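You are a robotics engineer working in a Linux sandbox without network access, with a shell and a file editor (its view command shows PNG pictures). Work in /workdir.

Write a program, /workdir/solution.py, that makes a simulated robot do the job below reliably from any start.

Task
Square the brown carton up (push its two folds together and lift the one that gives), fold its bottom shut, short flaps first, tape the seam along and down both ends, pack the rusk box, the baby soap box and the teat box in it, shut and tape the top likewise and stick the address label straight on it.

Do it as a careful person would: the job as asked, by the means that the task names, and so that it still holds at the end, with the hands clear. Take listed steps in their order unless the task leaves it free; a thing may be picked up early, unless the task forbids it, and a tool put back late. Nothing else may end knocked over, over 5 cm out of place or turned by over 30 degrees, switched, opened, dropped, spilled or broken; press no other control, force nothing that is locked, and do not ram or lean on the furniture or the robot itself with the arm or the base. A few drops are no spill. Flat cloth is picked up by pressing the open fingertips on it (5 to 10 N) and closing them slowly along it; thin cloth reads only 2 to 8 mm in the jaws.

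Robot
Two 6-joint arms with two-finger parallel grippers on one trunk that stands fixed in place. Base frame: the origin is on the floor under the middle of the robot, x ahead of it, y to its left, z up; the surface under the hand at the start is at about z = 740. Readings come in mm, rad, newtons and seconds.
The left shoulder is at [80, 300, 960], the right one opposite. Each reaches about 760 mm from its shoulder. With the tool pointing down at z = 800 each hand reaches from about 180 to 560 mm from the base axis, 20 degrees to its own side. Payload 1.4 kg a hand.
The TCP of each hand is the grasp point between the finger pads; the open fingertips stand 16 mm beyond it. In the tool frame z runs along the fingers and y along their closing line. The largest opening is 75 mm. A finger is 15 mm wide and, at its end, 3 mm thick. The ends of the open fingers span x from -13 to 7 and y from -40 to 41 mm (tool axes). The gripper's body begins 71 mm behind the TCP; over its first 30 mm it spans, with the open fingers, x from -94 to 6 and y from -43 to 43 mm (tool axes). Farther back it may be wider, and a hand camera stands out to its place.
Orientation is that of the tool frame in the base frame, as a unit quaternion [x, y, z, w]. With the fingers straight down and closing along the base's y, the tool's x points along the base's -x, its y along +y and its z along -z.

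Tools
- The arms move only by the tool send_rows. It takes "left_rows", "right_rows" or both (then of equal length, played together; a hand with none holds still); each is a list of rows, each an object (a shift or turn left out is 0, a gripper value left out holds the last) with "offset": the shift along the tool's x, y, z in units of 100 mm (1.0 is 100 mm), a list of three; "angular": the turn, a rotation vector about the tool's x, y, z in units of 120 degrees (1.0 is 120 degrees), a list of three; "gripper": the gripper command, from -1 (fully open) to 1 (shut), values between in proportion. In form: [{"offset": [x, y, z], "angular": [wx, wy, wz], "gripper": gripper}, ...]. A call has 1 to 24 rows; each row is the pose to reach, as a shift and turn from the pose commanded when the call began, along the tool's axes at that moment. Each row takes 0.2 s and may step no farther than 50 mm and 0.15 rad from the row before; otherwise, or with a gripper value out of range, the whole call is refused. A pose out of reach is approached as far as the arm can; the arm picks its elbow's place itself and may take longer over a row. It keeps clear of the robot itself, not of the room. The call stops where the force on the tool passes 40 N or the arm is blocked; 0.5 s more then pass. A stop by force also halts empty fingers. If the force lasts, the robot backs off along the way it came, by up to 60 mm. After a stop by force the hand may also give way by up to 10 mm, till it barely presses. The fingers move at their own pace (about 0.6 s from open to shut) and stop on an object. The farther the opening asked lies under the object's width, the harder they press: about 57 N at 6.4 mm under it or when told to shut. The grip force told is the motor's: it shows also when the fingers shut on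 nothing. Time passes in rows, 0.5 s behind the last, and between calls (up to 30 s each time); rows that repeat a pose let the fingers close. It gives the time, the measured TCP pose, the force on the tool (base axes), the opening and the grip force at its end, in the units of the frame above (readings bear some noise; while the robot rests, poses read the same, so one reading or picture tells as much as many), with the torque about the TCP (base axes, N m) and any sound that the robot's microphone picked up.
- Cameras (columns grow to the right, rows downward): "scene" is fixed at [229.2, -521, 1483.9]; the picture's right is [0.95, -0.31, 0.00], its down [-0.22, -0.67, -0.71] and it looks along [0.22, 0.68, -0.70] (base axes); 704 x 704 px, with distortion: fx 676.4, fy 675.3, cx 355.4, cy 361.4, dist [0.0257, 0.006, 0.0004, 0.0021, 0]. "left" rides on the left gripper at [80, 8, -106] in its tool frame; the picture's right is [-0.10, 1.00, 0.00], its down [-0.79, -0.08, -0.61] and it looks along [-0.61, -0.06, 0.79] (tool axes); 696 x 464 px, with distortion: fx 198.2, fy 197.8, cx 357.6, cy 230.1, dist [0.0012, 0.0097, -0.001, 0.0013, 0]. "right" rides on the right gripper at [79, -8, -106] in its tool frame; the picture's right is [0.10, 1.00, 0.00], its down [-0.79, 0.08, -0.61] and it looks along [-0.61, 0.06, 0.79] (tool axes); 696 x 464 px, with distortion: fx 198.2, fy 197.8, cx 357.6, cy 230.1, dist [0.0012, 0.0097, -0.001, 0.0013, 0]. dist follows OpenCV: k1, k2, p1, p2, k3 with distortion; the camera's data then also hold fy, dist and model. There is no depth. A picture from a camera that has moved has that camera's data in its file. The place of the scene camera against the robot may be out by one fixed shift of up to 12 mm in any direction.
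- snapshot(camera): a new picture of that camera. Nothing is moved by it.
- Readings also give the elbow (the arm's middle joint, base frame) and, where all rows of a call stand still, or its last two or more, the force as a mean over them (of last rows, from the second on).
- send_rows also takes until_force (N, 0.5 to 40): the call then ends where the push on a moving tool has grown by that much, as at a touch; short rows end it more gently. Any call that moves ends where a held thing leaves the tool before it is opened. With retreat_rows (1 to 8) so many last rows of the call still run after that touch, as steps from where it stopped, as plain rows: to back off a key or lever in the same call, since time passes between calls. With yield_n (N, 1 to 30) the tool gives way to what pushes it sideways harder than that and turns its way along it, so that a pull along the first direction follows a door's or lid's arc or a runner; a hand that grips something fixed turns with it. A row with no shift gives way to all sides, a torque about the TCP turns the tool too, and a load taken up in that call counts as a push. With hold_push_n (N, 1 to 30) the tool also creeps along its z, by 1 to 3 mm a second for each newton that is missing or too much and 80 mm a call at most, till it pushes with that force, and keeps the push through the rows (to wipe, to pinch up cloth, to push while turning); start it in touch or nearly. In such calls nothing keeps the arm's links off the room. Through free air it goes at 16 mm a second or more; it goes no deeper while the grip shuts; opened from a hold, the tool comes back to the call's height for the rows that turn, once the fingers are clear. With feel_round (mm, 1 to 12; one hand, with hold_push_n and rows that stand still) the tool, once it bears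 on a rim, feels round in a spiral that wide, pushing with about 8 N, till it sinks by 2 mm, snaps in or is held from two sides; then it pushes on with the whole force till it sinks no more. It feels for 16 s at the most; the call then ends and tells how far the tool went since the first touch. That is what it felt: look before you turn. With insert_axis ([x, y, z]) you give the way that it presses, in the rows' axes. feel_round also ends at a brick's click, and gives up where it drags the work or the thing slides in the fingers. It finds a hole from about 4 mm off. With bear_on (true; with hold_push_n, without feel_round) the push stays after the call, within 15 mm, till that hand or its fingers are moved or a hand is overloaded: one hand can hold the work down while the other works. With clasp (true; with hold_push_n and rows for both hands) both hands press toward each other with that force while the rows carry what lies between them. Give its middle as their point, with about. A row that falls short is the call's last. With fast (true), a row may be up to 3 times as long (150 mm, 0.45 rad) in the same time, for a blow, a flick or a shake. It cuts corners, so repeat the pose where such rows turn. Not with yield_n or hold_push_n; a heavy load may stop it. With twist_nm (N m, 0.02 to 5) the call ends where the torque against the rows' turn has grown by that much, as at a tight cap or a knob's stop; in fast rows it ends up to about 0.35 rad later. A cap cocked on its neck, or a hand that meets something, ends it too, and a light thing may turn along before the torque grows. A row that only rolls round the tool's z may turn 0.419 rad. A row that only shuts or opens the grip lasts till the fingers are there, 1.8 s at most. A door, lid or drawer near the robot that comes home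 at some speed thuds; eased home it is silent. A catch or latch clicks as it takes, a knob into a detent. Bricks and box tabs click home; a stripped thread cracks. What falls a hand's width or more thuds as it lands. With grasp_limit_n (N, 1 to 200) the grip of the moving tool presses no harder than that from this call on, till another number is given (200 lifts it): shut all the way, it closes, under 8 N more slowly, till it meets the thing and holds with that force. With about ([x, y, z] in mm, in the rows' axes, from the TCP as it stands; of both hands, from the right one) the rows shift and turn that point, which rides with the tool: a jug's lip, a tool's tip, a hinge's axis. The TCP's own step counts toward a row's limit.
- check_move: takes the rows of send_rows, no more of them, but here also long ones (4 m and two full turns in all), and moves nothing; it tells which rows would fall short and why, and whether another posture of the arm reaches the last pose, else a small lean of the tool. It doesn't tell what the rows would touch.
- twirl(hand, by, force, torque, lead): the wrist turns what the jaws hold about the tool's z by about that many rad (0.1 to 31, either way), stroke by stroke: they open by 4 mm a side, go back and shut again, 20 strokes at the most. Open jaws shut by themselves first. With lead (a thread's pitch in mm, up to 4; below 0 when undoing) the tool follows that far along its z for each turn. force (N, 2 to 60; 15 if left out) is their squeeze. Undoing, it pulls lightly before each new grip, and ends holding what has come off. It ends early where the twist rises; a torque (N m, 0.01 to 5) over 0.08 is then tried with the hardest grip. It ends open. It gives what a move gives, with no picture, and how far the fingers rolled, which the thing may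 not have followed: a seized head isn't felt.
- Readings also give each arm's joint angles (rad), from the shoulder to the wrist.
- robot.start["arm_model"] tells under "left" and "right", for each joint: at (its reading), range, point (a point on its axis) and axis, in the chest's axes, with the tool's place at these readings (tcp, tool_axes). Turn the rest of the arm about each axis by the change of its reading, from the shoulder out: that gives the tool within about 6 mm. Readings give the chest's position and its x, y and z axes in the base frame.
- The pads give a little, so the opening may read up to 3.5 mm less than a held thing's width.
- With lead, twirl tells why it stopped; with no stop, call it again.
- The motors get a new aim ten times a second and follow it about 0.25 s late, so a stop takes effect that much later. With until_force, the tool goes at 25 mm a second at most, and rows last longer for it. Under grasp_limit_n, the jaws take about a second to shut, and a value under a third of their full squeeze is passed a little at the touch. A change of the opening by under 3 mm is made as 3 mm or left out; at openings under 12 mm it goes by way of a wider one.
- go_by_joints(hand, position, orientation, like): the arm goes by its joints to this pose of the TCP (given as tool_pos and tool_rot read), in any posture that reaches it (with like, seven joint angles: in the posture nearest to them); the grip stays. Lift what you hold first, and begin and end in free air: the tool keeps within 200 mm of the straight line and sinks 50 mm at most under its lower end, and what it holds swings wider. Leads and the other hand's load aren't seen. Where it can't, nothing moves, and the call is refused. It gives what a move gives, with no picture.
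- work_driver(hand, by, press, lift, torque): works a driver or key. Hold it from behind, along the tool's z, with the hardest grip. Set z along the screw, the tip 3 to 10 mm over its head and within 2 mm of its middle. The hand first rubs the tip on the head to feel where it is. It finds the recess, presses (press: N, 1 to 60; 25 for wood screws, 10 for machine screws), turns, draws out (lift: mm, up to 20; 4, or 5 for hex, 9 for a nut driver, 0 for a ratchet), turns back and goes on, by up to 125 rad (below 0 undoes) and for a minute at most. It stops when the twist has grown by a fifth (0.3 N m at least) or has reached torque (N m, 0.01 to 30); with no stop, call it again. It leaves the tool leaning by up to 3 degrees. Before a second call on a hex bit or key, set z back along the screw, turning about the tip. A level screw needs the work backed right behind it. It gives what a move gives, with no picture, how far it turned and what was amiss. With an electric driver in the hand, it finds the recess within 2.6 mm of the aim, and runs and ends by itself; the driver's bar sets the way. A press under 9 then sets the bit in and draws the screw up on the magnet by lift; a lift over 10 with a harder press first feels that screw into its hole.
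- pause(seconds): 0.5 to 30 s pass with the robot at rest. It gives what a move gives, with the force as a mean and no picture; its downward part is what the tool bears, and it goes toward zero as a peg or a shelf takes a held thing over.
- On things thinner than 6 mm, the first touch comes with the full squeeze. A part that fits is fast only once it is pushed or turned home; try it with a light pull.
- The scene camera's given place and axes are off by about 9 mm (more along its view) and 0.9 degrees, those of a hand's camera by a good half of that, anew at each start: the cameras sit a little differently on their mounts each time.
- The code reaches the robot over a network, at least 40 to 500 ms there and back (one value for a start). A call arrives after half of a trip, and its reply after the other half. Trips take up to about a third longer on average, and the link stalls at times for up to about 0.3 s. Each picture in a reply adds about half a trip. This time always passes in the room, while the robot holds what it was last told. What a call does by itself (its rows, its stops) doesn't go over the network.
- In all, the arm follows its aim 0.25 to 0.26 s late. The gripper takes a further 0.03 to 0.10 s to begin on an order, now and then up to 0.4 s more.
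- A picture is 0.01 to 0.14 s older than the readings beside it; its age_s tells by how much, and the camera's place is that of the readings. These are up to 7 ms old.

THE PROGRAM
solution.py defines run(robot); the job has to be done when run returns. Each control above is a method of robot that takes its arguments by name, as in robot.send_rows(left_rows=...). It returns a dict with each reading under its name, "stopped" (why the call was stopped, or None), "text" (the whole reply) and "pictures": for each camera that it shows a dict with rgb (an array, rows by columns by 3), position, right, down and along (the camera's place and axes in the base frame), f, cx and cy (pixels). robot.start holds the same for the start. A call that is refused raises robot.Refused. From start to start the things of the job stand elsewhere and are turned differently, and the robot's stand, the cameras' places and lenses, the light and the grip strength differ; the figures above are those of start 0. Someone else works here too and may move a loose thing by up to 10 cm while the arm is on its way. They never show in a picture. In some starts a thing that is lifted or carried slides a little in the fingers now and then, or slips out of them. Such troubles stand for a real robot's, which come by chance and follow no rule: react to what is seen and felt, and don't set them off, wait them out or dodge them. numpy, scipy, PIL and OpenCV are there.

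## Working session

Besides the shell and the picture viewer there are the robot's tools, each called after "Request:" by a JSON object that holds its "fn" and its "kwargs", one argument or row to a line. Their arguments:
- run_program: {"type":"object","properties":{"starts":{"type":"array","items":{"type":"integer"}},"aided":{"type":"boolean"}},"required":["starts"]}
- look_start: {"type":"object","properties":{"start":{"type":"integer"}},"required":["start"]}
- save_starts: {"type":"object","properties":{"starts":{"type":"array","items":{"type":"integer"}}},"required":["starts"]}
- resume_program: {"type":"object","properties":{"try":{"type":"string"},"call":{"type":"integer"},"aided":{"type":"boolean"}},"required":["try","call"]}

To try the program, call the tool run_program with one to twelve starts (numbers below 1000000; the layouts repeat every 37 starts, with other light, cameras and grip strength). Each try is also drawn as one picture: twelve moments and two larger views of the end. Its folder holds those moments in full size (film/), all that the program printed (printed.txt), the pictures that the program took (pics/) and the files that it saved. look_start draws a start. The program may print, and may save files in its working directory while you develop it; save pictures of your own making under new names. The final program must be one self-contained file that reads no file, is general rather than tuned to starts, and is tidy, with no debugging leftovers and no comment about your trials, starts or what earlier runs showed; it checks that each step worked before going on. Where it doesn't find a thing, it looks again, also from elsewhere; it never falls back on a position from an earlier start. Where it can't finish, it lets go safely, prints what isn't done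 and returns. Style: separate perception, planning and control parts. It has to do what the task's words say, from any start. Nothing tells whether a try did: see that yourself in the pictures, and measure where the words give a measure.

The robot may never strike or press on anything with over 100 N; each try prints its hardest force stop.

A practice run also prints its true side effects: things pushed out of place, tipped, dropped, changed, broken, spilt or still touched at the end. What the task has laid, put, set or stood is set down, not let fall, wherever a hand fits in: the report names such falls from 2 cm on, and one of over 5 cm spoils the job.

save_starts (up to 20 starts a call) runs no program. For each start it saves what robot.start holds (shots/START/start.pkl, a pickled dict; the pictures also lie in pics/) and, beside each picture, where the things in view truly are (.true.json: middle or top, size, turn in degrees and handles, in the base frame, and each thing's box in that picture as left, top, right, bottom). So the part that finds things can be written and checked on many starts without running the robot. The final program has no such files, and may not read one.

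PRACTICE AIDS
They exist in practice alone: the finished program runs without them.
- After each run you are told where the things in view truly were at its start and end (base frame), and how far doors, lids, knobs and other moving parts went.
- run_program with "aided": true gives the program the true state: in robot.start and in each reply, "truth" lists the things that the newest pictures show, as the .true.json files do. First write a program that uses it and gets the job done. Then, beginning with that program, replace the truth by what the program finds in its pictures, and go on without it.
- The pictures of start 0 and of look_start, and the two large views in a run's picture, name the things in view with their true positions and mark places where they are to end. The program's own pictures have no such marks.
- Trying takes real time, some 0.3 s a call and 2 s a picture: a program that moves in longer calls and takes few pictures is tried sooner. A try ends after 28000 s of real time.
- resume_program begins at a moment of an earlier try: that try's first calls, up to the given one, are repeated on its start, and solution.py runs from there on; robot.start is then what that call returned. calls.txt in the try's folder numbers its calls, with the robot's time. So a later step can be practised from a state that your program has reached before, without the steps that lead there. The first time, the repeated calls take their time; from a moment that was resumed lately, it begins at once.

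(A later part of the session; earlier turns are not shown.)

```bash
cd /workdir; cat src/e_vision.py
```

```text
# -------------------------------------------------------------- perception

class View:
    """A hand camera's picture of a target point, with the balls that cover the robot as it then stood."""

    def __init__(self, picture, hand, reading, balls, target):
        self.rgb, self.hand, self.reading, self.balls, self.target = picture["rgb"], hand, reading, balls, target
        self.tone = cv2.GaussianBlur(np.log(self.rgb.astype(np.float32) + 20), (0, 0), 0.7)
        self.given = self.camera = pose(picture["position"], frame(picture["along"], picture["right"]))
        self.focal, self.middle = (picture["f"], picture.get("fy", picture["f"])), (picture["cx"], picture["cy"])
        self.distortion = picture.get("dist", np.zeros(5))

    def nudged(self, change):
        other = copy.copy(self)
        other.camera = nudged(self.camera, change)
        return other

    def pixels(self, points):
        x, y, depth = np.moveaxis(app(inv(self.camera), points), -1, 0)
        x, y = np.clip([x, y] / np.maximum(depth, 0.001), -3, 3)
        k1, k2, p1, p2, k3 = self.distortion
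        r = x * x + y * y
        radial = 1 + r * (k1 + r * (k2 + r * k3))
        bent = [x * radial + 2 * p1 * x * y + p2 * (r + 2 * x * x), y * radial + p1 * (r + 2 * y * y) + 2 * p2 * x * y]
        return np.stack(bent, -1) * self.focal + self.middle

    def shows(self, points, blocks):
        """Which points are in the picture and behind neither the robot nor these blocks."""
        pixels = self.pixels(points)
        seen = ((pixels > 6) & (pixels < np.subtract(self.rgb.shape[1::-1], 7))).all(1)
        seen[seen] = in_sight(self.camera[:3, 3], points[seen], blocks, self.balls)
        return seen

    def sample(self, image, pixels):
        return cv2.remap(image, pixels.astype(np.float32), None, cv2.INTER_LINEAR, borderMode=cv2.BORDER_REPLICATE)

    def edge_profiles(self, ends, reach):
        """For pieces of line (pixels): their normals, and how clear an edge runs along each at each sideways offset."""
        normals = unit(ends[:, 1] - ends[:, 0]) @ [[0, 1], [-1, 0]]
        spots = np.linspace(ends[:, 0], ends[:, 1], 15, axis=1)[:, 1::2]
        pixels = spots[:, :, None] + normals[:, None, None] * np.arange(-reach - 1, reach + 1.1, 0.5)[:, None]
        tones = self.sample(self.tone, pixels.reshape(len(ends), -1, 2)).reshape(*pixels.shape[:3], 3).mean(1)
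        steps = tones[:, 4:] - tones[:, :-4]
        steps = np.hypot(steps.mean(-1), 2 * steps.std(-1))
        peaks = steps >= cv2.dilate(steps, np.ones((1, 5)))
        return normals, peaks * steps ** 2 / (steps ** 2 + (0.02 + cv2.blur(steps, (25, 1))) ** 2)


def in_sight(eye, points, blocks, balls):
    centres, radii = balls[0][0] - eye, balls[1]
    along = unit(points - eye) @ centres.T
    nearest = np.clip(along, 0, np.linalg.norm(points - eye, axis=1)[:, None])
    seen = ((centres ** 2).sum(1) + nearest * (nearest - 2 * along) > radii ** 2).all(1)
    for T, half in blocks:
        start, rays = app(inv(T), eye), (points - eye) @ T[:3, :3] + 1e-9
        inner = np.maximum(half - 0.6, 0.01) * np.sign(rays)
        seen &= np.maximum(((-inner - start) / rays).max(1), 0) >= np.minimum(((inner - start) / rays).min(1), 1)
    return seen


CUBE = np.array([(x, y, z) for x in (-1, 1) for y in (-1, 1) for z in (-1, 1)])
CUBE_EDGES = np.array([(a, b) for a in CUBE for b in CUBE if (a <= b).all() and (b - a).sum() == 2])


def edges_of(blocks):
    """The blocks' edges as pairs of ends, but for the very short ones."""
    return np.concatenate([app(T, CUBE_EDGES[(CUBE_EDGES[:, 1] - CUBE_EDGES[:, 0]) @ half > 5] * half) for T, half in blocks])


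def pieces_of(lines, counts):
    """Cuts lines into so many pieces each."""
    index = np.arange(counts.sum()) - np.repeat(counts.cumsum() - counts, counts)
    parts = (index[:, None] + (0, 1)) / np.repeat(counts, counts)[:, None]
    a, b = np.repeat(lines, counts, axis=0).transpose(1, 0, 2)
    return a[:, None] + (b - a)[:, None] * parts[..., None]


def fit_round(view, shape, screens, root, state, scatter):
    """One search for the state that lays a shape's lines on the picture's edges.

    root @ state gives the shape's numbers and, last, the camera's six; a priori the state is standard normal.
    The search starts from states strewn by 'scatter'.  It tells the best, its information matrix and its quality.
    """
    def projected(s):
        return view.nudged(root[-6:] @ s).pixels(pieces_of(shape(root[:-6] @ s)[0], counts))

    lines, blocks = shape(root[:-6] @ state)
    counts = 1 + (np.linalg.norm(lines[:, 1] - lines[:, 0], axis=1) / 16).astype(int)
    ends = projected(state)
    lengths = np.linalg.norm(ends[:, 1] - ends[:, 0], axis=1)
    used = view.nudged(root[-6:] @ state).shows(pieces_of(lines, counts).mean(1), blocks + screens) & (lengths > 1)
    if used.sum() < 8:
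        return state, np.eye(len(state)), 0.0
    shifts = np.stack([(projected(state + step) - ends)[used].mean(1) * 100 for step in np.eye(len(state)) / 100], -1)
    reach = int(8 + min(2.5 * scatter * np.median(np.linalg.norm(shifts, axis=-1)), 50))
    normals, edges = view.edge_profiles(ends[used], reach)
    slopes, worth = (shifts * normals[..., None]).sum(1), np.minimum(lengths[used] / 8, 1)
    rows, grid = np.arange(len(edges)), np.arange(-reach, reach + 0.1, 0.5)
    moves = np.random.default_rng(0).normal(size=(6 * reach - 47, len(state))) * scatter
    moves[0] = 0
    for width in np.geomspace(1 + reach / 10, 1, 10):
        kernel = np.exp(-((grid[:, None] - grid) / width) ** 2 / 2)
        mass = edges @ kernel + 1e-9
        at = np.clip(np.rint(2 * (moves @ slopes.T + reach)), 0, len(grid) - 1).astype(int)
        weights = (mass / (mass + 0.3))[rows, at] * worth / width ** 2 / 2
        information = (slopes.T * weights[:, None]) @ slopes + np.eye(len(state))
        pulls = (weights * (edges * grid @ kernel / mass)[rows, at]) @ slopes - state
        moves = np.linalg.solve(information, pulls[..., None])[..., 0]
    beyond_chance = mass - cv2.blur(mass, (25, 1))
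    support = beyond_chance[rows, at] @ worth - ((state + moves) ** 2).sum(1) / 6
    best = support.argmax()
    return state + moves[best], information[best], support[best] / (worth.sum() + 2)


def fit(view, shape, screens, doubt):
    """The numbers that lay a shape (a function of them, giving lines and blocks) on the picture, their covariance and quality."""
    values, vectors = np.linalg.eigh(doubt)
    root = (vectors * np.sqrt(np.abs(values)))[:, values > 1e-6]
    state = np.zeros(root.shape[1])
    for scatter in (1, 0.3, 0, 0):
        state, information, quality = fit_round(view, shape, screens, root, state, scatter)
    return root @ state, root @ np.linalg.solve(information, root.T), quality


def grain(image):
    """How clear an edge there is at each pixel, split by its direction into two signed parts."""
    dy, dx = np.gradient(np.atleast_3d(image), axis=(0, 1))
    power = (dx * dx + dy * dy).sum(-1)
    scale = power + cv2.blur(power, (11, 11)) + 0.0003
    return [cv2.GaussianBlur(part.sum(-1) / scale, (0, 0), 1) for part in (dx * dx - dy * dy, 2 * dx * dy)]


def tinted(tone, tint, brightness):
    hue, saturation, value = cv2.split(cv2.cvtColor(np.exp(tone) - 19, cv2.COLOR_RGB2HSV))
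    (mid_hue, hue_range), (pale, strong), dim = tint
    return (abs(wrap(hue - mid_hue)) < hue_range) & (pale <= saturation) & (saturation < strong) & (value > dim * brightness)


def likely_places(view, top, outline, tint, screens, span, turns, cell=3.0):
    """Shifts and turns of a level outline, last known at the pose top, that lay it on edges and on its own colour.

    A thing without a tint is as brown as the table, so for it the edges between browns count most.
    """
    def response(layer, pattern):
        return cv2.filter2D(layer.astype(np.float32), -1, pattern / np.maximum(pattern, 0).sum())[rim:-rim, rim:-rim]

    rim = int(np.linalg.norm(np.vstack(outline), axis=1).max() / cell) + 10
    ticks = np.arange(-span - rim * cell, span + rim * cell, cell)
    shifts = np.stack(np.meshgrid(ticks, ticks, 0.0), -1)[:, :, 0] + (view.target - top[:3, 3]) * (1, 1, 0)
    ground = top[:3, 3] + shifts
    seen = view.shows(ground.reshape(-1, 3), screens).reshape(ground.shape[:2])
    tone = view.sample(view.tone, view.pixels(ground))
    coloured = seen & tinted(tone, tint or BROWN, np.percentile(view.rgb.max(-1), 70))
    weight = 1 if tint else 0.25 + (cv2.blur(coloured.astype(np.float32), (11, 11)) > 0.75)
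    layers = [part * seen * weight for part in grain(tone)]
    scores = []
    for turn in turns:
        mask = np.zeros((2 * rim + 1,) * 2, np.float32)
        for polygon in outline:
            corners = rim + (polygon @ (rot(Z, turn) @ top[:3, :3]).T)[:, :2] / cell
            cv2.fillPoly(mask, [np.rint(16 * corners).astype(np.int32)], 1, shift=4)
        mask = cv2.GaussianBlur(mask, (0, 0), 0.8)
        edges = sum(cv2.filter2D(layer.astype(np.float32), -1, pattern) for layer, pattern in zip(layers, grain(mask)))
        colour = np.maximum(response(coloured, mask - cv2.GaussianBlur(mask, (0, 0), 6)) - 0.15, 0) if tint else 1
        scores.append(edges[rim:-rim, rim:-rim] * colour * (response(seen, mask) > 0.75))
    scores = np.array(scores)
    peaks = np.argwhere((scores == maximum_filter(scores, (3, 9, 9))) & (scores > max(0.4 * scores.max(), 0)))
    best = sorted(peaks, key=lambda at: -scores[tuple(at)])[:5]
    return [np.r_[shifts[rim + row, rim + column], 0, 0, turns[i]] for i, row, column in best]


def rectangle(middle, length, width):
    return np.array([(-1, -1, 0), (1, -1, 0), (1, 1, 0), (-1, 1, 0)]) * (length / 2, width / 2, 0) + middle


def circle(middle, radius):
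    return np.array([toward(deg) for deg in range(0, 360, 15)]) * radius + middle


GUN_HANDLE, GUN_HUB = (-86.5, -17.5, 1), (37.5, 10, 24.7)
GUN_BLUE = [rectangle(GUN_HANDLE, 131, 26), circle(GUN_HUB, 37)]
GUN_RINGS = np.concatenate([np.stack([ring, np.roll(ring, 1, 0)], 1) for ring in (circle(GUN_HUB, 37), circle(GUN_HUB, 54))])


def rigid_shape(name, T):
    """A function that gives, for a change of a thing's pose, its lines and the blocks of its own that may hide them."""
    def shape(change):
        blocks = [(nudged(T, change) @ at, half) for at, half in parts]
        return np.concatenate([edges_of(blocks), app(nudged(T, change), rings)]), blocks

    parts, rings = [block(np.eye(4), SIZES[name])], np.zeros((0, 2, 3))
    if name == "gun":
        parts, rings = [block(pose(GUN_HANDLE), (129, 21.3, 26))], GUN_RINGS
    if name == "label":
        parts.append(block(pose((30.5, 0, -38.5)), (104, 117, 73)))
    return shape


def carton_shape(carton):
    """The same for the carton, without the hinges of flaps that stand straight."""
    def shape(change):
        blocks = carton.nudged(change).panels()
        return edges_of(blocks)[plain], blocks

    heights = app(inv(carton.pose), edges_of(carton.panels()))[..., 2]
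    straight = [end for end, is_open in ((1, max(carton.flaps.values()) < 25), (-1, carton.other_end_open)) if is_open]
    plain = (abs(heights[..., None] - HALF_HEIGHT * np.array(straight)) > 6).any(1).all(1)
    return shape


TINTS = {"label": ((0, 181), (0, 0.3), 0.5),            # hue and its range, saturation from and to, least brightness
         "stuck label": ((0, 181), (0, 0.25), 0.5),
         "rusk box": ((30, 12), (0.63, 1), 0.9),
         "baby soap box": ((350, 22), (0.15, 0.5), 0.9),
         "teat box": ((176, 25), (0.22, 1), 0.3),
         "gun": ((216, 16), (0.3, 1), 0.3)}
BROWN = ((29, 14), (0.28, 0.75), 0)
CAMERA_PLACE, LINE_OF_SIGHT = np.array([80, 0, -106]), rot(Y, -14) @ Z
CAMERA_NOISE = np.array([1.6, 1.6, 1.6, 0.3, 0.3, 0.3])
GOOD_FIT = 0.22
LEAP_COST = 0.05        # how much better a fit has to be where a thing is not expected
# How far a thing may lie from where it is sought: shift and turn, then a carton's skew and flaps.
LOOSE = (9, 9, 0, 0, 0, 4)
LYING = (9, 9, 2, 0, 0, 4, 7, 1, 1, 0, 1)
OPEN = (*LOOSE, 5, 3, 3, 3, 3)
AJAR = (5, 5, 0, 0, 0, 2.5, 2, 8, 8, 8, 8)
SHUT = (*LOOSE, 1.5)


class Eyes:
    """Finds things with the hand cameras.  One Kalman filter holds the doubt about them and about both arms."""

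    def __init__(self, arms):
        self.arms, self.room = arms, arms.room
        sizes = {LEFT: 15, RIGHT: 15, "carton": 11, **dict.fromkeys(TINTS, 6)}
        self.slots = dict(zip(sizes, np.split(np.arange(sum(sizes.values())), np.cumsum([*sizes.values()]))))
        self.doubt = np.zeros((sum(sizes.values()),) * 2)
        for hand in HANDS:
            self.distrust(hand, Calibration.SPREAD)

    def distrust(self, name, spread):
        slot = self.slots[name]
        self.doubt[slot], self.doubt[:, slot] = 0, 0
        self.doubt[slot[:len(spread)], slot[:len(spread)]] = np.square(spread)

    def view(self, hand, target):
        arms = self.arms
        picture, parts = arms.picture(hand), []
        for h in HANDS:
            balls = hand_balls(arms.opening[h])
            balls[:, 3] = np.maximum(balls[:, 3], 5 - 0.11 * balls[:, 2])
            parts.append(arm_balls(h, joints(h, arms.read[h]), balls[balls[:, 0] < 8] if h == hand else balls))
        return View(picture, hand, arms.reading[hand], [np.hstack(part) for part in zip(*parts)], target)

    def pose_of(self, name):
        return self.room.carton.pose if name == "carton" else self.room.things[name][0]

    def shape(self, name):
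        return carton_shape(self.room.carton) if name == "carton" else rigid_shape(name, self.pose_of(name))

    def extent(self, name):
        """Points spread over a thing."""
        points = self.shape(name)(np.zeros(11))[0].reshape(-1, 3)
        return points[np.unique(np.rint(points / 30), axis=0, return_index=True)[1]]

    def screens(self, name):
        """The blocks that may hide a thing."""
        others = [other for other in (*GOODS, "gun", "feeder") if other != {"label": "feeder"}.get(name, name)]
        carton = self.room.carton.panels() if self.room.carton and name != "carton" else []
        return carton + [self.room.things[other] for other in others if other in self.room.things]

    def places(self, view, name, span, turn):
        """Changes that take a thing to where the picture seems to show it."""
        if name == "gun":
            top, outline = raised(self.pose_of(name), 18), GUN_BLUE
        else:
            corners = self.shape(name)(np.zeros(11))[0].reshape(-1, 3)
            corners = corners[corners[:, 2] > corners[:, 2].max() - 12]
            middle, size, yaw = cv2.minAreaRect(corners[:, :2].astype(np.float32))
            top, outline = pose((*middle, np.percentile(corners[:, 2], 75)), rot(Z, yaw)), [rectangle(0, *size)]
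        return likely_places(view, top, outline, TINTS.get(name), self.screens(name), span,
                             np.arange(-turn, turn + 1, 5 if name == "carton" else 10))

    def match(self, view, name, span, turn):
        """Fits a thing to a picture; tells the quality, and the changes and the doubt that follow from the fit."""
        calibration, slot, shape = self.arms.calibration[view.hand], self.slots[name], self.shape(name)
        view.camera = calibration.camera(view.reading, view.given)
        effect = np.zeros((len(slot) + 6, len(self.doubt)))
        effect[:-6, slot] = np.eye(len(slot))
        effect[-6:, self.slots[view.hand]] = np.transpose([
            10 * change_from(view.camera, calibration.nudged(step).camera(view.reading, view.given)) for step in np.eye(15) / 10])
        prior = effect @ self.doubt @ effect.T + np.diag(np.r_[np.zeros(len(slot)), CAMERA_NOISE ** 2])
        leaps = [np.pad(leap, (0, len(slot) - 6)) for leap in [np.zeros(6)] + (self.places(view, name, span, turn) if span else [])]
        fits = [(*fit(view, lambda change: shape(leap + change), self.screens(name), prior), leap) for leap in leaps]
        change, posterior, quality, leap = max(fits, key=lambda found: found[2] - LEAP_COST * found[3].any())
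        sight_note(self, view, name, fits)
        gain = self.doubt @ effect.T @ np.linalg.pinv(prior, 1e-9, hermitian=True)
        changes = gain @ change
        changes[slot] += leap
        return quality - LEAP_COST * leap.any(), changes, self.doubt - gain @ (prior - posterior) @ gain.T

    def sight(self, views, name, span=0, turn=0):
        """Searches pictures for a thing, so far round their targets, and learns from the best fit; tells if it was seen."""
        quality, changes, doubt = max((self.match(view, name, span, turn) for view in views), key=lambda found: found[0])
        if quality < GOOD_FIT:
            return False
        self.doubt = doubt
        for other, slot in self.slots.items():
            if other in HANDS:
                self.arms.recalibrate(other, self.arms.calibration[other].nudged(changes[slot]))
            elif other == "carton" and self.room.carton:
                vars(self.room.carton).update(vars(self.room.carton.nudged(changes[slot])))
            elif other in self.room.things:
                self.room.place(other, nudged(self.pose_of(other), changes[slot]))
        return True

    def viewpoints(self, hand, points, name):
        """Free and reachable poses from which the hand's camera sees these points well, the nearest first."""
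        def worth(T):
            x, y, z = (app(inv(T), points) - CAMERA_PLACE).T
            eye = app(T, CAMERA_PLACE)
            free = (x < 0.12 * z) & (-x < 0.55 * z + np.minimum(abs(y), 0.5 * z)) & (abs(y) < 1.1 * z)
            return (free * in_sight(eye, points, screens, clearance.other_arm) * unit(eye - points * (1, 1, 0) - TABLE * Z)[:, 2]).mean()

        arms, middle = self.arms, points.mean(0)
        clearance, screens = arms.clearance(hand), self.screens(name)
        least = 190 + 0.7 * np.linalg.norm(points - middle, axis=1).max()
        turns = [aimed(tilt, yaw, roll) for tilt in (6, 20, 34, 48) for yaw in range(-150, 181, 30) for roll in range(-160, 161, 40)]
        poses = [put(middle, R, CAMERA_PLACE + LINE_OF_SIGHT * distance) for R in turns for distance in (least, least + 80)]
        poses = [(worth(T), T) for T in poses if leeway(hand, T) > 0.17 and clearance(joints(hand, T)).min() > 22]
        enough = max([0.2] + [0.85 * value for value, _ in poses])
        return sorted((T for value, T in poses if value > enough), key=lambda T: stride(hand, T, arms.aim[hand]))

    def views(self, hand, points, name, count, here=False):
        """Pictures of these points: the first from near by, each further one from as different a posture as there is."""
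        used, middle = [], (points.min(0) + points.max(0)) / 2
        if here:
            yield self.view(hand, middle)
        poses = self.viewpoints(hand, points, name)
        for _ in poses[:count]:
            used.append(max(poses, key=lambda T: min([stride(hand, T, U) for U in used], default=0)))
            self.arms.travel(hand, used[-1], jaws=None if len(self.arms.load[hand]) else 0)
            yield self.view(hand, middle)

    def find(self, name, hand, spread=LOOSE, here=False):
        """Looks for a thing round its last place, if need be from several sides; tells its pose."""
        for view in self.views(hand, self.extent(name), name, 4, here):
            self.distrust(name, spread)
            seen = self.sight([view], name, 140, 90 if name in GOODS else 30)
            self.distrust(name, ())
            if seen:
                return self.pose_of(name)
        raise Trouble(f"the {name} is not to be seen")

    def discover(self, views, name):
        """Searches pictures for a thing whose place is not yet known."""
        self.room.lay_out(name, pose(TABLE * Z - 500 * X))
        self.distrust(name, LOOSE)
        if not self.sight(views, name, 230, 90 if name in GOODS else 60):
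            self.room.take_out(name)
            return False
        for view in views:
            self.sight([view], name)
        return True

    def survey(self):
        """Finds all things, and calibrates each arm by looking at them from several postures."""
        missing = THINGS
        for count in (1, 3):
            views = []
            for hand, out, aside in ((LEFT, 450, 260), (LEFT, 450, 0), (RIGHT, 400, -130), (RIGHT, 380, -430), (RIGHT, 100, -540)):
                self.arms.travel(OTHER[hand], PARKED[OTHER[hand]], jaws=0)
                views += self.views(hand, np.vstack([circle((out, aside, TABLE), radius) for radius in (100, 200)]), None, count)
            missing = [name for name in missing if not self.discover(views, name)]
            if not missing:
                break
        else:
            raise Trouble("not found: " + ", ".join(missing))
        for hand in HANDS[::-1]:
            self.arms.travel(OTHER[hand], PARKED[OTHER[hand]], jaws=0)
            for target, count in ("carton", 3), ("label" if hand == LEFT else "gun", 2):
                for view in self.views(hand, self.extent(target), target, count):
                    for name in THINGS:
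                        self.sight([view], name)
        for name in THINGS:
            self.distrust(name, ())
```

```bash
cd /workdir; cat src/f_poses.py
```

```text
# ------------------------------------------- planning: where the hands go

PARKED = {LEFT: pose((330, 330, 960), down(0)), RIGHT: pose((380, -380, 930), down(0))}
WORK_SPOTS = {True: ((435.0, -45.0), 138.0), False: ((465.0, -72.0), 138.0)}
TOP = HALF_HEIGHT + CARD / 2
END = HALF_LENGTH + CARD


def carton_pose(place, yaw, on_flaps):
    """The carton's frame when its near short wall faces yaw; it stands on open flaps or a shut end."""
    return pose((*place, TABLE + (HALF_HEIGHT + FLAP if on_flaps else TOP)), rot(Z, yaw - 180))


def footing(carton):
    """The frame on the table under the lying carton's front wall."""
    return carton.pose @ inv(lying_pose(np.eye(4), 90 - carton.skew))


def fold_stop(F, off, height, lean=28):
    """The left fingertips on the table, beside the fold that stays down."""
    return F @ put((-32, HALF_LENGTH + 6 + off, height), rot(X, -lean) @ down(), (0, 3, 16))


def fold_lift(F, deg, off=0, height=0):
    """The right fingertips' edge in the crease of the fold that gives."""
    point = (-32, -off - HALF_LENGTH - 2 * HALF_WIDTH * cosd(deg), CARD + 2 * HALF_WIDTH * sind(deg) + height)
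    return F @ put(point, rot(X, 25) @ down(), (0, 3, 16))


def fold_load(F, deg):
    across = np.interp(deg, (10, 30, 50, 70, 90, 110, 135), (14, 11, 8, 7.5, 4, 0, -2))
    return F[:3, :3] @ (0, across, np.interp(deg, (10, 30, 50, 70, 85, 100, 135), (1, 0, -3, -8, -17, -12, -7)))


def facing(C):
    return heading(-C[:3, 0]) % 360


def flap_pinch(C, side, deg, slant, along, out, turn):
    """Jaws round a flap, the fingers in its plane and slanted toward its x."""
    z = X * sind(slant) - Y * cosd(slant)
    return flap_frame(C, side, deg) @ put((along, out, 0), frame(z, turn * np.cross(Z, z)))


def roof_pinch(C):
    """The left jaws on the flap that is uppermost while the carton lies."""
    return flap_pinch(C, "far long", 0, -30, 0, 50, 1)


def tipped(C, deg):
    """The lying carton, tipped about the far edge that it rests on."""
    edge = np.array([0, -HALF_WIDTH - CARD, -HALF_HEIGHT - FLAP])
    return C @ pose(edge, rot(X, -deg)) @ pose(-edge)


def aloft(C, height):
    """The open carton with its lowest corner at this height over the table."""
    return raised(C, TABLE + height + abs(C[2, :3]) @ (END, HALF_WIDTH + CARD, HALF_HEIGHT + FLAP) - C[2, 3])


def near_short_pinch(C, deg):
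    return flap_pinch(C, "near short", deg, -20, 0, 52, 1)


def far_short_pinch(C, deg):
    return flap_pinch(C, "far short", deg, 28, -10, 52, -1)


def long_pinch(C, side, deg):
    """The left jaws on a long flap's near end, the fingers nearly along its hinge."""
    way = SIDES[side][1]
    slant = np.interp(C[2, 3] - TABLE, (TOP, HALF_HEIGHT + FLAP), (57 + 5 * way, 64))
    return flap_pinch(C, side, deg, -slant * way, 93 * way, 60, way)


def flap_push(C, side, deg, lean, along):
    """Shut fingers on a flap: their slanted back on its free edge at first, then their tips on its face."""
    n = C[:3, :3] @ SIDES[side]
    R = frame(n * sind(lean) - Z * cosd(lean), n)
    F = flap_frame(C, side, deg)
    if deg < 45 + lean:
        return put(app(F, (along, FLAP, CARD / 2)), R, (-21, 0, 3))
    return put(app(F, (along, PUSH_RADIUS, CARD / 2)), R, (np.interp(deg - lean, (80, 130), (-8, 6)), 0, 16))


PUSH_RADIUS, FORK, SPRUNG = 60.0, 36.0, 40.0


def near_short_push(C, deg):
    return flap_push(C, "near short", deg, np.interp(deg, (135, 165), (-26, -15)), 0)


def fork_push(C, side, deg, R, along):
    """Open jaws astride a flap, the outer finger's pad on its face."""
    outer = np.sign(R[:, 1] @ C[:3, :3] @ SIDES[side])
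    return put(app(flap_frame(C, side, deg), (along, PUSH_RADIUS - 4, CARD / 2)), R, (0, outer * FORK / 2, 16))


def near_short_fork(C, deg):
    return fork_push(C, "near short", deg, near_short_pinch(C, np.interp(deg, (0, 60), (-10, -25)))[:3, :3], 0)


def far_short_fork(C, deg):
    return fork_push(C, "far short", deg, far_short_pinch(C, np.interp(deg, (10, 60), (10, 0)))[:3, :3], -10)


def flap_load(C, side, deg, T):
    """What the fingers exert to hold a flap at deg against its crease."""
    moment = (230 if "short" in side else 340) * np.interp(deg, (-10, 20, 90, 160), (0, 0.85, 1, 1.2))
    return [(-flap_frame(C, side, max(deg, 30))[:3, 2] * moment / PUSH_RADIUS, tip_of(T))]


def far_long_press(C, deg, height=0):
    """The right fingertips on the far long flap, clear of the near one's swing."""
    return put(app(flap_frame(C, "far long", deg), (-65, 44, CARD / 2)) + Z * height, aimed(20 + height / 4, facing(C) - 150, 45))


def seam_hold(C, deg=90):
    """The left fingertips on both long flaps, near the end where the tape will finish; with the jaws' opening."""
    _, across, height = app(flap_frame(np.eye(4), "far long", deg), (0, 56, CARD / 2))
    return put(app(C, (-60, 0, height)), aimed(35, facing(C) - 180), (7, 0, 16)), min(2 * across, 75)


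def side_hold(C, height=0):
    """Shut fingertips on the far long flap, out of the tape gun's way."""
    return put(app(C, (-80, 60, TOP + height)), aimed(55, -90, -45))


PACK_SPOT, PACK_HEADING = (360.0, -42.0), 185.0


def wall_touch(point, normal, lean, slant):
    """Shut fingertips on an upright wall, slanted only about the tool's x so that their pads bear.

    The hand comes from above, leaning away from the robot by 'lean'.
    """
    away = np.cross(normal, Z) * np.sign(normal[1])
    up = Z * cosd(lean) + away * sind(lean)
    return put(point + 2 * normal, frame(-normal * cosd(slant) - up * sind(slant), Z * sind(lean) - away * cosd(lean)))


def tumbled(place, yaw, height, deg):
    """The upside-down carton, its middle at this height over the table, rolled away from the robot by deg."""
    return pose((*place, TABLE + height), rot(Z, yaw - 180) @ rot(Y, deg))


FLOOR = 2 * CARD + 0.5 - TOP
BERTHS = {"rusk box": (-35, 0, -14), "teat box": (37, 0, 14), "baby soap box": (-8, 40, 0)}     # y, height, tilt


def box_grip(size):
    """The hand on a box, behind its middle, so that the box comes to lie clear of the near flap's swing."""
    return pose((-16, 0, size[2] / 2 - 3), down(0))


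LABEL_GRIP = put((-41, 0, 0), aimed(60, 0, 90))
LABEL_SPOT = pose((0, -30, TOP + 0.5))
LABEL_BALLS = np.array([(0, 0, 70, 45), (0, 0, 100, 40.0)])


def label_hold(S, height):
    """The held end of the label at this height over its spot S, while its free end rests on the carton."""
    return S @ pose((98 - np.sqrt(97 ** 2 - min(height, 62) ** 2), 0, height)) @ LABEL_GRIP


def label_dab(S, x, height=0):
    return S @ put((x, 0, height), aimed(32, 135), (7, 0, 16))


# The tape gun's frame: x toward its nose, z along the roller.
GUN_WEIGHT, GUN_CENTRE = 3.8, np.array([30.0, 0, 0])
ROLLER, ROLLER_RADIUS, TAPE_RUN = np.array([141.5, -50.5, 0]), 12.0, 180
GUN_CARRY_GRIP = pose((-72, -17, -7), down(0))
GUN_WORK_GRIP = pose((-34, -17, -7), down(180))
GUN_REST = pose((400, -440, TABLE + 29), rot(Z, -95))


def gun_balls(grip):
    balls = [(x, -17, 0, 17) for x in np.linspace(-137, -20, 6)] + [(*ROLLER[:2], z, 12) for z in (-14, 0, 14)]
    for z in (-27, 27):
        balls += [(*(np.array([38, 11, z]) + 52 * toward(deg)), 0) for deg in range(0, 360, 30)]
        balls += [(38, 11, z, 0), (130, -25, z, 0), (90, -40, z, 0)]
    balls = np.array(balls + [(-40, -25, -27, 0), (-40, 15, -27, 0)], float)
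    return np.c_[app(inv(grip), balls[:, :3]), balls[:, 3]]


def gun_at(C, roller, nose):
    """The gun with its roller's middle at this point of the carton; nose is its angle from straight down."""
    R = frame(-C[:3, 1], -Z * cosd(nose) - C[:3, 0] * sind(nose))
    return put(app(C, roller), R, ROLLER)


def seam_path(s):
    """The roller's middle (x, z), the surface's normal and the way ahead, s mm from the middle of the seam."""
    side, beyond = (-1 if s > 0 else 1), max(abs(s) - END, 0)
    turn = min(np.degrees(beyond / ROLLER_RADIUS), 90)
    normal = np.array([side * sind(turn), 0, cosd(turn)])
    edge = np.array([side * min(abs(s), END), 0, TOP - max(beyond - ROLLER_RADIUS * np.pi / 2, 0)])
    return edge + ROLLER_RADIUS * normal, normal, np.cross(normal, Y)


def seam_nose(s):
    return np.interp(s, (-130, -95, -40, 40, 105, 125), (20, 8, 10, -20, -55, -60))


def seam_pressure(s):
    """Lighter round the edges, where the soft arm would jump."""
    return np.interp(abs(s), (95, 112, 132, 145), (7, 3, 3, 5.5))
```

```bash
cd /workdir; cat src/g_job.py
```

```text
# ---------------------------------------------------- the steps of the job

class Job:
    def __init__(self, robot):
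        self.room = Room()
        self.arms = Arms(robot, self.room)
        self.eyes = Eyes(self.arms)

    def approach(self, hand, name, standoff, jaws, spread=LOOSE):
        """Takes a hand near a thing and looks again from there, since the thing may have been moved meanwhile."""
        for _ in range(3):
            T = standoff()
            self.arms.travel(hand, T, jaws)
            self.eyes.find(name, hand, spread, here=True)
            if max(np.divide(gap(T, standoff()), (15, 0.2))) < 1:
                self.arms.travel(hand, standoff(), jaws)
                return
        raise Trouble(f"the {name} does not stay in its place")

    def raise_fold(self, F, angles, effort=1.0):
        """Leads the right fold along its arc; tells how far the fingertips lag behind, in the axes of F."""
        arms, way = self.arms, [fold_lift(F, deg) for deg in angles]
        arms.line(RIGHT, [arms.leaning(RIGHT, T, [(effort * fold_load(F, deg), tip_of(T))]) for deg, T in zip(angles, way)], step=7)
        fold_note(self, F, angles[-1])
        return (tip_of(way[-1]) - tip_of(arms.read[RIGHT])) @ F[:3, :3] * (not DRY)

    def open_folds(self, F):
        """Pushes the folds together and lifts the right one till the layers part; tells where the carton proved to be."""
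        arms = self.arms
        F = raised(F, arms.feel_down(RIGHT, fold_lift(F, 0, 14, -1)) * (not DRY) + 1)
        log('table', F[2, 3])
        for height, effort in ((-2, 1.2), (-4, 1.2), (0, 1.2), (-6, 1.3), (-2, 1.4), (2, 1.3)):
            G = raised(F, height)
            arms.settle(RIGHT, fold_lift(G, 2, 10))
            lag = self.raise_fold(G, (2,), effort)
            if lag[1] > -26:
                G = G @ pose(-Y * (lag[1] + 7))
                self.raise_fold(G, (2, 10, 20), effort)
                if self.raise_fold(G, (28, 36), effort)[1] < 3:
                    return G
                self.raise_fold(G, (28, 20, 10, 2))
            arms.line(RIGHT, fold_lift(G, 2, 14), step=8)
        raise Trouble("the carton does not open")

    def bar_left_fold(self, F):
        """Sets the left fingertips against the fold, first nudging the flat carton away from the feeder; tells its place."""
        arms = self.arms
        arms.travel(LEFT, eased(LEFT, fold_stop(F, 10, 50, 0)), jaws=0)
        F = raised(F, arms.feel_down(LEFT, fold_stop(F, 10, 0, 0)) * (not DRY))
        log('table', F[2, 3])
        arms.line(LEFT, [fold_stop(F, 10, 2, 0), fold_stop(F, -max(self.feeder_overlap(), 8), 2, 0)], step=6)
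        F = F @ pose(Y * (F[:3, 1] @ (tip_of(arms.read[LEFT]) - tip_of(fold_stop(F, 0, 0, 0)))))
        fold_note(self, F, 0)
        stop = fold_stop(F, 3, 0)
        arms.line(LEFT, [fold_stop(F, 5, 8, 0), fold_stop(F, 4, 10), raised(stop, -2)], step=6)
        arms.line(LEFT, arms.leaning(LEFT, stop, [(F[:3, :3] @ (0, -8, -11), tip_of(stop))]), step=6)
        return raised(F, TABLE - F[2, 3])

    def feeder_overlap(self):
        """How far the flat carton has to go from the feeder for the left hand to lean between them."""
        aside = app(inv(footing(self.room.carton)), self.room.things["feeder"][0][:3, 3])[1]
        return np.clip(92 + HALF_LENGTH + FEEDER[1] / 2 - aside, 0, 27)

    def square_up(self):
        """Opens the flat carton and bends it on beyond square, since it springs back."""
        arms, carton = self.arms, self.room.carton
        arms.travel(LEFT, eased(LEFT, fold_stop(footing(carton), 10, 50, 0)), jaws=0)
        self.approach(RIGHT, "carton", lambda: fold_lift(footing(carton), 0, 14 + self.feeder_overlap(), 80), 0)
        F = self.open_folds(self.bar_left_fold(footing(carton)))
        self.raise_fold(F, (45, 55, 70))
        self.raise_fold(F, (78, 86))
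        arms.line(LEFT, [fold_stop(F, 3, 8), fold_stop(F, 30, 70), eased(LEFT, fold_stop(F, 170, 170))], step=20)
        self.raise_fold(F, (93, 100))
        self.raise_fold(F, (112, 124, 138))
        self.raise_fold(F, (124, 112, 100, 90), 0.3)
        arms.line(RIGHT, fold_lift(F, 90, 25, 50), step=12)
        carton.pose, carton.skew = lying_pose(F, 82), 8.0
        fold_note(self, F, 90)
        arms.travel(RIGHT, PARKED[RIGHT])
        self.eyes.find("carton", LEFT, LYING)
        if abs(carton.skew) > 22:
            raise Trouble("the carton does not stay square")

    def stand_on_top(self):
        """Lifts the lying carton by a bottom flap and stands it on its open top."""
        arms, carton = self.arms, self.room.carton
        start, end = carton.squared_about("far long"), carton_pose(*WORK_SPOTS[True], True)
        first = tipped(start, 22)
        hook = [put(tip_of(roof_pinch(tipped(start, deg))), roof_pinch(first)[:3, :3]) for deg in (0, 11, 22)]
        arms.travel(LEFT, backed(hook[0], 45), jaws=50)
        arms.line(LEFT, hook[0], step=12)
        note(self, "in")
        arms.line(LEFT, hook[1:], jaws=16, step=10)
        arms.grip(LEFT, 0)
        note(self, "pinched")
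        way = [aloft(between(first, end, f), 15) for f in np.linspace(0, 1, 7)] + [end]
        arms.line(LEFT, [roof_pinch(C) for C in way[:4]], step=12, turn=0.08)
        note(self, "half")
        arms.line(LEFT, [roof_pinch(C) for C in way[4:]], step=12, turn=0.08)
        carton.pose = end @ inv(start) @ carton.pose
        note(self, "down")
        arms.grip(LEFT, 40)
        arms.line(LEFT, backed(roof_pinch(end), 45), step=12)
        note(self, "stood")

    def carry(self, goal):
        """Takes the standing carton by both short flaps, pulls it square and sets it down, keeping hold."""
        arms, carton = self.arms, self.room.carton
        self.pinch(RIGHT, far_short_pinch(carton.squared_about("far short"), 0))
        if not carton.other_end_open:
            arms.line(RIGHT, [far_short_pinch(between(carton.pose, goal, f), 0) for f in np.linspace(0, 1, 6)], step=12, turn=0.07)
            carton.pose = goal
            note(self, "dragged")
            self.eyes.find("carton", LEFT, OPEN)
        self.pinch(LEFT, near_short_pinch(carton.squared_about("near short"), 0))
        note(self, "pinched")
        way = [raised(between(carton.pose, goal, f), 8) for f in np.linspace(0, 1, 6)] + [goal]
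        tilts = np.linspace(0, 10, len(way))
        arms.lines({LEFT: [near_short_pinch(C, -tilt) for C, tilt in zip(way, tilts)],
                    RIGHT: [far_short_pinch(C, tilt) for C, tilt in zip(way, tilts)]}, step=12, turn=0.07)
        carton.pose, carton.skew = goal, 0.0
        note(self, "carried", "carried")

    def pinch(self, hand, T, opening=50):
        """Takes a flap between the jaws."""
        self.arms.travel(hand, eased(hand, backed(T, 45)), jaws=opening)
        self.arms.line(hand, T, step=12)
        self.arms.grip(hand, 0)
        if not DRY and not -1 < self.arms.opening[hand] < 6:
            raise Trouble("the jaws did not get the flap")

    def push_flap(self, hand, side, push, angles, held_at):
        """One hand pushes a flap over while the other steadies the carton by its pinch."""
        arms, C, holder = self.arms, self.room.carton.pose, OTHER[hand]
        for deg in angles:
            given = (tip_of(arms.read[holder]) - tip_of(held_at)) * (1, 1, 0) * (not DRY)
            T = moved(push(C, deg), given)
            (force, _), = load = flap_load(C, side, deg, T)
            miss = arms.servo(hand, T, load, along={holder: arms.leaning(holder, held_at, [(-force * (1, 1, 0), tip_of(held_at))])})
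            note(self, f"{side} {deg} miss {miss:.0f}", deg == angles[-1] and side.replace(" ", "_"))
            if miss > 15 and not DRY:
                raise Trouble(f"the {side} flap does not give")
        self.room.carton.flaps[side] = min(deg, 90)

    def fold_short_flaps(self):
        """Begins with both short flaps in the jaws, and ends with the far one held down."""
        arms, C = self.arms, self.room.carton.pose
        arms.line(LEFT, near_short_fork(C, -5), jaws=FORK, step=5)
        self.push_flap(LEFT, "near short", near_short_fork, (16, 32, 48, 64, 80), far_short_pinch(C, 10))
        arms.bias[LEFT] *= 0
        arms.line(LEFT, near_short_push(C, 84), jaws=0, turn=0.12)
        self.push_flap(LEFT, "near short", near_short_push, (100, 130, 163), far_short_pinch(C, 10))
        arms.line(LEFT, [near_short_push(C, deg) for deg in (140, 115, 90, 60)], step=12, turn=0.1)
        self.pinch(LEFT, long_pinch(C, "far long", 0))
        note(self, "pinched")
        arms.line(RIGHT, far_short_fork(C, 8), jaws=FORK, step=5)
        self.push_flap(RIGHT, "far short", far_short_fork, (20, 36, 54, 72, 90), long_pinch(C, "far long", 0))

    def roll_long_flap(self, side, angles):
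        """Turns the pinched flap about its hinge."""
        self.arms.line(LEFT, [long_pinch(self.room.carton.pose, side, deg) for deg in angles], turn=0.08)
        self.room.carton.flaps[side] = angles[-1]
        note(self, f"{side} {angles[-1]}")

    def leave_long_flap(self, side):
        carton = self.room.carton
        self.arms.grip(LEFT, 14)
        self.arms.line(LEFT, backed(long_pinch(carton.pose, side, carton.flaps[side]), 40), step=12)
        note(self, "left it", side.replace(" ", "_"))

    def press(self, hand, T, force, **pace):
        self.arms.line(hand, self.arms.leaning(hand, T, [(-Z * force, tip_of(T))]), **{"step": 8, **pace})

    def fold_long_flaps(self):
        """Begins with the far long flap in the left jaws, and ends with both held down by the left fingertips."""
        arms, carton = self.arms, self.room.carton
        C = carton.pose
        arms.bias[LEFT] *= 0
        self.roll_long_flap("far long", (15, 30, 45, 58))
        T = far_short_fork(C, 90)
        arms.line(RIGHT, [raised(T, 12), moved(T, Z * 45 - C[:3, 1] * 15), moved(T, Z * 70 - C[:3, 1] * 20)], step=12)
        self.roll_long_flap("far long", (72,))
        arms.travel(RIGHT, far_long_press(C, 72, 30), jaws=0)
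        self.press(RIGHT, far_long_press(C, 72), 6)
        note(self, "pressed")
        self.leave_long_flap("far long")
        self.press(RIGHT, far_long_press(C, 90), 10)
        carton.flaps["far long"] = 90
        self.pinch(LEFT, long_pinch(C, "near long", 0))
        note(self, "pinched")
        self.roll_long_flap("near long", (15, 30))
        self.roll_long_flap("near long", (45, 60, 80))
        self.roll_long_flap("near long", (60, SPRUNG))
        self.leave_long_flap("near long")
        arms.line(RIGHT, [far_long_press(C, deg) for deg in (75, 60, 45)] + [far_long_press(C, 45, 45)], step=10)
        carton.flaps["far long"] = 45
        arms.travel(RIGHT, raised(GUN_REST @ GUN_WORK_GRIP, 150), jaws=50)
        self.approach(LEFT, "carton", lambda: raised(seam_hold(carton.pose, SPRUNG)[0], 40), 75, AJAR)
        for deg in (SPRUNG, 50, 62, 75, 90):
            T, opening = seam_hold(carton.pose, deg)
            self.press(LEFT, T, 13 * sind(deg) * (deg > SPRUNG), jaws=opening)
            note(self, f"landing {deg}")
        carton.flaps.update({"near long": 90, "far long": 90})
        note(self, "held", "held")

    def grasp_gun(self, grip, height):
        arms = self.arms
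        self.approach(RIGHT, "gun", lambda: raised(self.eyes.pose_of("gun") @ grip, height), 60)
        T = self.eyes.pose_of("gun") @ grip
        arms.line(RIGHT, T, step=12)
        arms.grip(RIGHT, 0)
        log('gun width', arms.opening[RIGHT])
        if not DRY and not 15 < arms.opening[RIGHT] < 30:
            raise Trouble("the jaws did not get the tape gun")
        return T

    def move_gun(self, goal):
        """Carries the tape gun by the end of its handle; tells where it lay."""
        arms = self.arms
        start, end = self.grasp_gun(GUN_CARRY_GRIP, 80), goal @ GUN_CARRY_GRIP
        arms.line(RIGHT, [raised(start, 30), raised(end, 30)], step=15, turn=0.1)
        arms.line(RIGHT, end, step=5)
        arms.grip(RIGHT, 50)
        arms.line(RIGHT, raised(end, 80))
        self.room.place("gun", goal)
        return start @ inv(GUN_CARRY_GRIP)

    def take_gun(self):
        T = self.grasp_gun(GUN_WORK_GRIP, 90)
        self.room.take_out("gun")
        self.arms.load[RIGHT] = gun_balls(GUN_WORK_GRIP)
        self.arms.line(RIGHT, raised(T, 120), step=15)

    def lay_gun_down(self):
        arms, T = self.arms, GUN_REST @ GUN_WORK_GRIP
        arms.travel(RIGHT, raised(T, 80))
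        arms.line(RIGHT, [raised(T, 20), T], step=8)
        arms.grip(RIGHT, 50)
        arms.load[RIGHT] = np.zeros((0, 4))
        arms.line(RIGHT, raised(T, 80))
        self.room.place("gun", GUN_REST)

    def gun_aim(self, roller, nose, force=np.zeros(3)):
        """The right hand's aim for a roller that exerts this force; both in the carton's frame."""
        C = self.room.carton.pose
        G = gun_at(C, roller + self.gun_offset, nose)
        loads = [(Z * GUN_WEIGHT, app(G, GUN_CENTRE)), (C[:3, :3] @ force, app(G, ROLLER))]
        return self.arms.leaning(RIGHT, G @ GUN_WORK_GRIP, loads)

    def roller_place(self):
        return app(inv(self.room.carton.pose) @ self.arms.read[RIGHT] @ inv(GUN_WORK_GRIP), ROLLER)

    def roll_tape(self, stops):
        """Rolls from stop to stop; each reading corrects the surface's place and the pull that the tape needs."""
        for start, stop in zip(stops, stops[1:]):
            aims = []
            for s in np.linspace(start, stop, 2 + int(abs(stop - start) / 12))[1:]:
                roller, normal, ahead = seam_path(s)
                aims.append(self.gun_aim(roller, seam_nose(s), self.pull * ahead - seam_pressure(s) * normal))
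            self.arms.line(RIGHT, aims, step=7, turn=0.1)
            error = (self.roller_place() - roller - self.gun_offset) * (not DRY)
            self.pull = np.clip(self.pull - 0.12 * error @ ahead, -2, 3)
            if max(abs(normal)) > 0.99:
                self.gun_offset = np.clip(self.gun_offset + 0.7 * (error @ normal) * normal, -18, 18)
            gun_note(self, f"s{stop} e{error @ ahead:.0f},{error @ normal:.0f} p{self.pull:.1f}")

    def roll_over_edge(self):
        """Goes on till the roller sinks at the seam's end, which tells where the wall is."""
        level = self.roller_place()[2]
        for s in range(106, 150, 7):
            self.arms.line(RIGHT, self.gun_aim(np.array([-s, 0, TOP + ROLLER_RADIUS]), seam_nose(s), -self.pull * X - 4.5 * Z), step=7, turn=0.1)
            x, _, z = self.roller_place()
            gun_note(self, f"edge {s}")
            if z < level - 6 or DRY and s > 120:
                self.gun_offset[0] = x + END + ROLLER_RADIUS * np.sqrt(1 - np.clip(1 - (level - z) / ROLLER_RADIUS, 0, 1) ** 2)
                return
        raise Trouble("the tape gun does not get over the carton's edge")

    def tape_seam(self):
        arms, C = self.arms, self.room.carton.pose
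        self.gun_offset, self.pull = Z * 8, 0.0
        first, last = seam_path(-TAPE_RUN)[0], seam_path(TAPE_RUN)[0]
        arms.travel(RIGHT, self.gun_aim(first + 30 * X, 20))
        arms.line(RIGHT, self.gun_aim(first + 10 * X, 20), step=7)
        self.roll_tape((-TAPE_RUN, -TAPE_RUN, -160, -140, -128, -118, -105, -80, -40))
        arms.line(LEFT, raised(seam_hold(C)[0], 50), step=10)
        arms.travel(LEFT, side_hold(C, 30), jaws=0)
        self.press(LEFT, side_hold(C), 12)
        note(self, "side")
        self.roll_tape((-40, 20, 70, 96))
        self.roll_over_edge()
        self.roll_tape((132, 140, 152, 166, TAPE_RUN))
        arms.heard.clear()
        arms.line(RIGHT, [self.gun_aim(last + shift, -55) for shift in ((-22, -5, 15), (-45, -55, 110))], step=12)
        if not DRY and not any("snap" in sound for sound in arms.heard):
            raise Trouble("the tape did not part")
        arms.line(LEFT, side_hold(C, 40), step=10)

    def tumble(self, way, axle, half_span):
        """Clasps the carton between the fingertips, at both ends of an axle through it, and takes it along a way of poses."""
        arms, slack = self.arms, 0.0
        motions = [C @ inv(way[0]) for C in way]
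        normals = {hand: way[0][:3, :3] @ unit(half_span) * SIDE[hand] for hand in HANDS}
        touches = {}
        for hand in HANDS:
            point = app(way[0], axle + SIDE[hand] * half_span)
            touches[hand] = max((wall_touch(point, normals[hand], lean, slant) for lean in range(-70, 71, 7) for slant in (36, 45, 54)),
                                key=lambda T: arms.margin(hand, [moved(T, 20 * normals[hand])] + [M @ T for M in motions],
                                                          ignore=(*CARTON_PARTS, "other arm")))
            log(hand, arms.margin(hand, [M @ touches[hand] for M in motions], ignore=(*CARTON_PARTS, "other arm")), touches[hand][:3, 2] * 10)

        def aims(M, out, push):
            poses = {hand: M @ moved(touches[hand], normals[hand] * out) for hand in HANDS}
            return {hand: arms.leaning(hand, T, [(-push * M[:3, :3] @ normals[hand], tip_of(T))]) for hand, T in poses.items()}

        for hand, T in aims(motions[0], 20, 0).items():
            arms.travel(hand, T, jaws=0)
        arms.lines(aims(motions[0], 2, 0), step=8)
        for M in motions[:1] + motions:
            arms.lines(aims(M, slack, 9), step=10, turn=0.1)
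            beyond = np.mean([normals[hand] @ (tip_of(inv(M) @ arms.read[hand]) - tip_of(touches[hand])) for hand in HANDS])
            slack += 0.7 * (beyond - slack) * (not DRY)
            note(self, f"clasp {beyond:.0f}"); tumble_note(self, M @ way[0])
            if slack < -14:
                raise Trouble("the carton is not between the hands")
        arms.lines(aims(motions[-1], slack + 2, 0), step=4)
        arms.lines(aims(motions[-1], 22, 0), step=10)

    def turn_upright(self):
        """Two quarter turns, with a rest on the far short wall between them."""
        carton = self.room.carton
        self.arms.travel(RIGHT, PARKED[RIGHT])
        start, spot, across = self.eyes.find("carton", LEFT, SHUT), (PACK_SPOT, PACK_HEADING), Y * (HALF_WIDTH + CARD)
        way = [start, raised(start, 20), between(raised(start, 20), tumbled(*spot, 185, 15), 0.6)]
        way += [tumbled(*spot, height, deg) for height, deg in ((185, 30), (180, 60), (END + 22, 90), (END - 3, 90))]
        self.tumble(way, -10 * Z, across)
        carton.pose = tumbled(*spot, END, 90)
        mark(self, "half")
        start = self.eyes.find("carton", RIGHT, SHUT)
        way = [start] + [tumbled(*spot, height, deg) for height, deg in ((END + 20, 90), (145, 120), (125, 150), (78, 180), (TOP - 1, 180))]
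        self.tumble(way, -28 * Z, across)
        self.room.carton = Carton(carton_pose(*spot, False), False)

    def pick(self, name):
        def best_grip():
            grips = [self.eyes.pose_of(name) @ pose((0, 0, 0), rot(Z, turn)) @ box_grip(size) for turn in (0, 180)]
            return max(grips, key=lambda T: arms.margin(LEFT, [T, raised(T, 80)], 75, ignore=(name, "table")))

        arms, size = self.arms, GOODS[name]
        self.approach(LEFT, name, lambda: raised(best_grip(), 80), 75)
        T = best_grip()
        arms.line(LEFT, T, step=14)
        arms.grip(LEFT, 0, grasp_limit_n=10)
        if not DRY and abs(arms.opening[LEFT] + 1 - size[1]) > 5:
            raise Trouble(f"the jaws did not get the {name}")
        self.room.take_out(name)
        corners = np.array([(x, y, -1) for x in (-1, 0, 1) for y in (-1, 1)]) * size / 2
        arms.load[LEFT] = np.c_[app(inv(box_grip(size)), corners), np.zeros(6)]
        arms.line(LEFT, raised(T, 80), step=14)
        note(self, "pinched " + name, "held_" + name[:4], "left")

    def stow(self, name):
        """Sets the held box down in the carton; a tilt keeps the hand off the long flaps."""
        arms, size, C = self.arms, GOODS[name], self.room.carton.pose
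        across, base, tilt = BERTHS[name]
        box = C @ pose((23, across, FLOOR + base + size[2] / 2 + size[1] / 2 * abs(sind(tilt)) + 1))
        T = box @ pose((0, 0, 0), rot(X, tilt)) @ box_grip(size)
        way = [eased(LEFT, C @ pose((x, across * part, z), rot(X, tilt * part) @ down(0)))
               for x, z, part in ((-8, 190, 0), (-8, 100, 0.1), (-8, 62, 0.35), (8, 34, 0.7))]
        arms.travel(LEFT, way[0])
        arms.line(LEFT, way[1:], step=15)
        arms.line(LEFT, T, step=8)
        note(self, "down", name.split()[0], "left")
        arms.grip(LEFT, size[1] + 10)
        arms.load[LEFT] = np.zeros((0, 4))
        arms.line(LEFT, way[::-1], step=15)

    def pack(self):
        self.arms.travel(RIGHT, PARKED[RIGHT])
        for name in GOODS:
            self.eyes.find("carton", LEFT, OPEN)
            self.pick(name)
            self.stow(name)
        self.arms.grip(LEFT, 50, grasp_limit_n=200)
        note(self, "packed", "packed", "left")

    def shut_end(self):
        carton = self.room.carton
        self.arms.travel(LEFT, PARKED[LEFT])
        self.eyes.find("carton", RIGHT, OPEN)
        self.carry(carton_pose(*WORK_SPOTS[carton.other_end_open], carton.other_end_open))
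        self.fold_short_flaps()
        mark(self, "short")
        self.fold_long_flaps()
        mark(self, "long")
        self.take_gun()
        self.tape_seam()
        self.lay_gun_down()

    def take_label(self):
        arms = self.arms
        self.approach(LEFT, "label", lambda: backed(self.eyes.pose_of("label") @ LABEL_GRIP, 50), 36)
        L = self.eyes.pose_of("label")
        arms.line(LEFT, L @ LABEL_GRIP, step=8)
        arms.grip(LEFT, 0)
        note(self, "pinched label")
        arms.line(LEFT, [L @ pose(shift) @ LABEL_GRIP for shift in ((-30, 0, 5), (-60, 0, 40), (-70, 0, 130))], step=10)
        del self.room.things["label"]
        arms.load[LEFT] = LABEL_BALLS
        note(self, "peeled", "peeled", "left")

    def stick_label(self):
        """Lays the label down from its free end; the right fingertips pin it there, then dab it on all over."""
        arms = self.arms
        arms.travel(RIGHT, PARKED[RIGHT])
        S = self.eyes.find("carton", LEFT, SHUT) @ LABEL_SPOT
        self.take_label()
        arms.travel(RIGHT, label_dab(S @ pose(-50 * Y), 100, 60), jaws=0)
        arms.travel(LEFT, label_hold(S, 100))
        arms.load[LEFT] = np.zeros((0, 4))
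        note(self, "above", "above", "right")
        arms.line(LEFT, [label_hold(S, height) for height in (66, 50, 30, 14, 9)], step=6)
        note(self, "laid", "laid", "right")
        arms.line(RIGHT, label_dab(S, 45, 15))
        self.press(RIGHT, label_dab(S, 45), 6)
        arms.grip(LEFT, 14)
        arms.line(LEFT, [S @ pose(shift) @ LABEL_GRIP for shift in ((-19, 0, 9), (-60, 0, 14), (-80, 0, 60))], step=6)
        arms.travel(LEFT, PARKED[LEFT])
        for x in (25, 0, -25, -45):
            arms.line(RIGHT, [raised(arms.read[RIGHT], 14), label_dab(S, x, 14)], jaws=50)
            self.press(RIGHT, label_dab(S, x), 7)
        arms.line(RIGHT, label_dab(S, 0, 70))
        self.room.place("stuck label", S)
        self.eyes.find("stuck label", RIGHT)

    def fetch_gun(self):
        self.gun_home = self.move_gun(GUN_REST)

    def tidy_up(self):
        self.move_gun(self.gun_home)
        self.arms.travel(RIGHT, PARKED[RIGHT])
```

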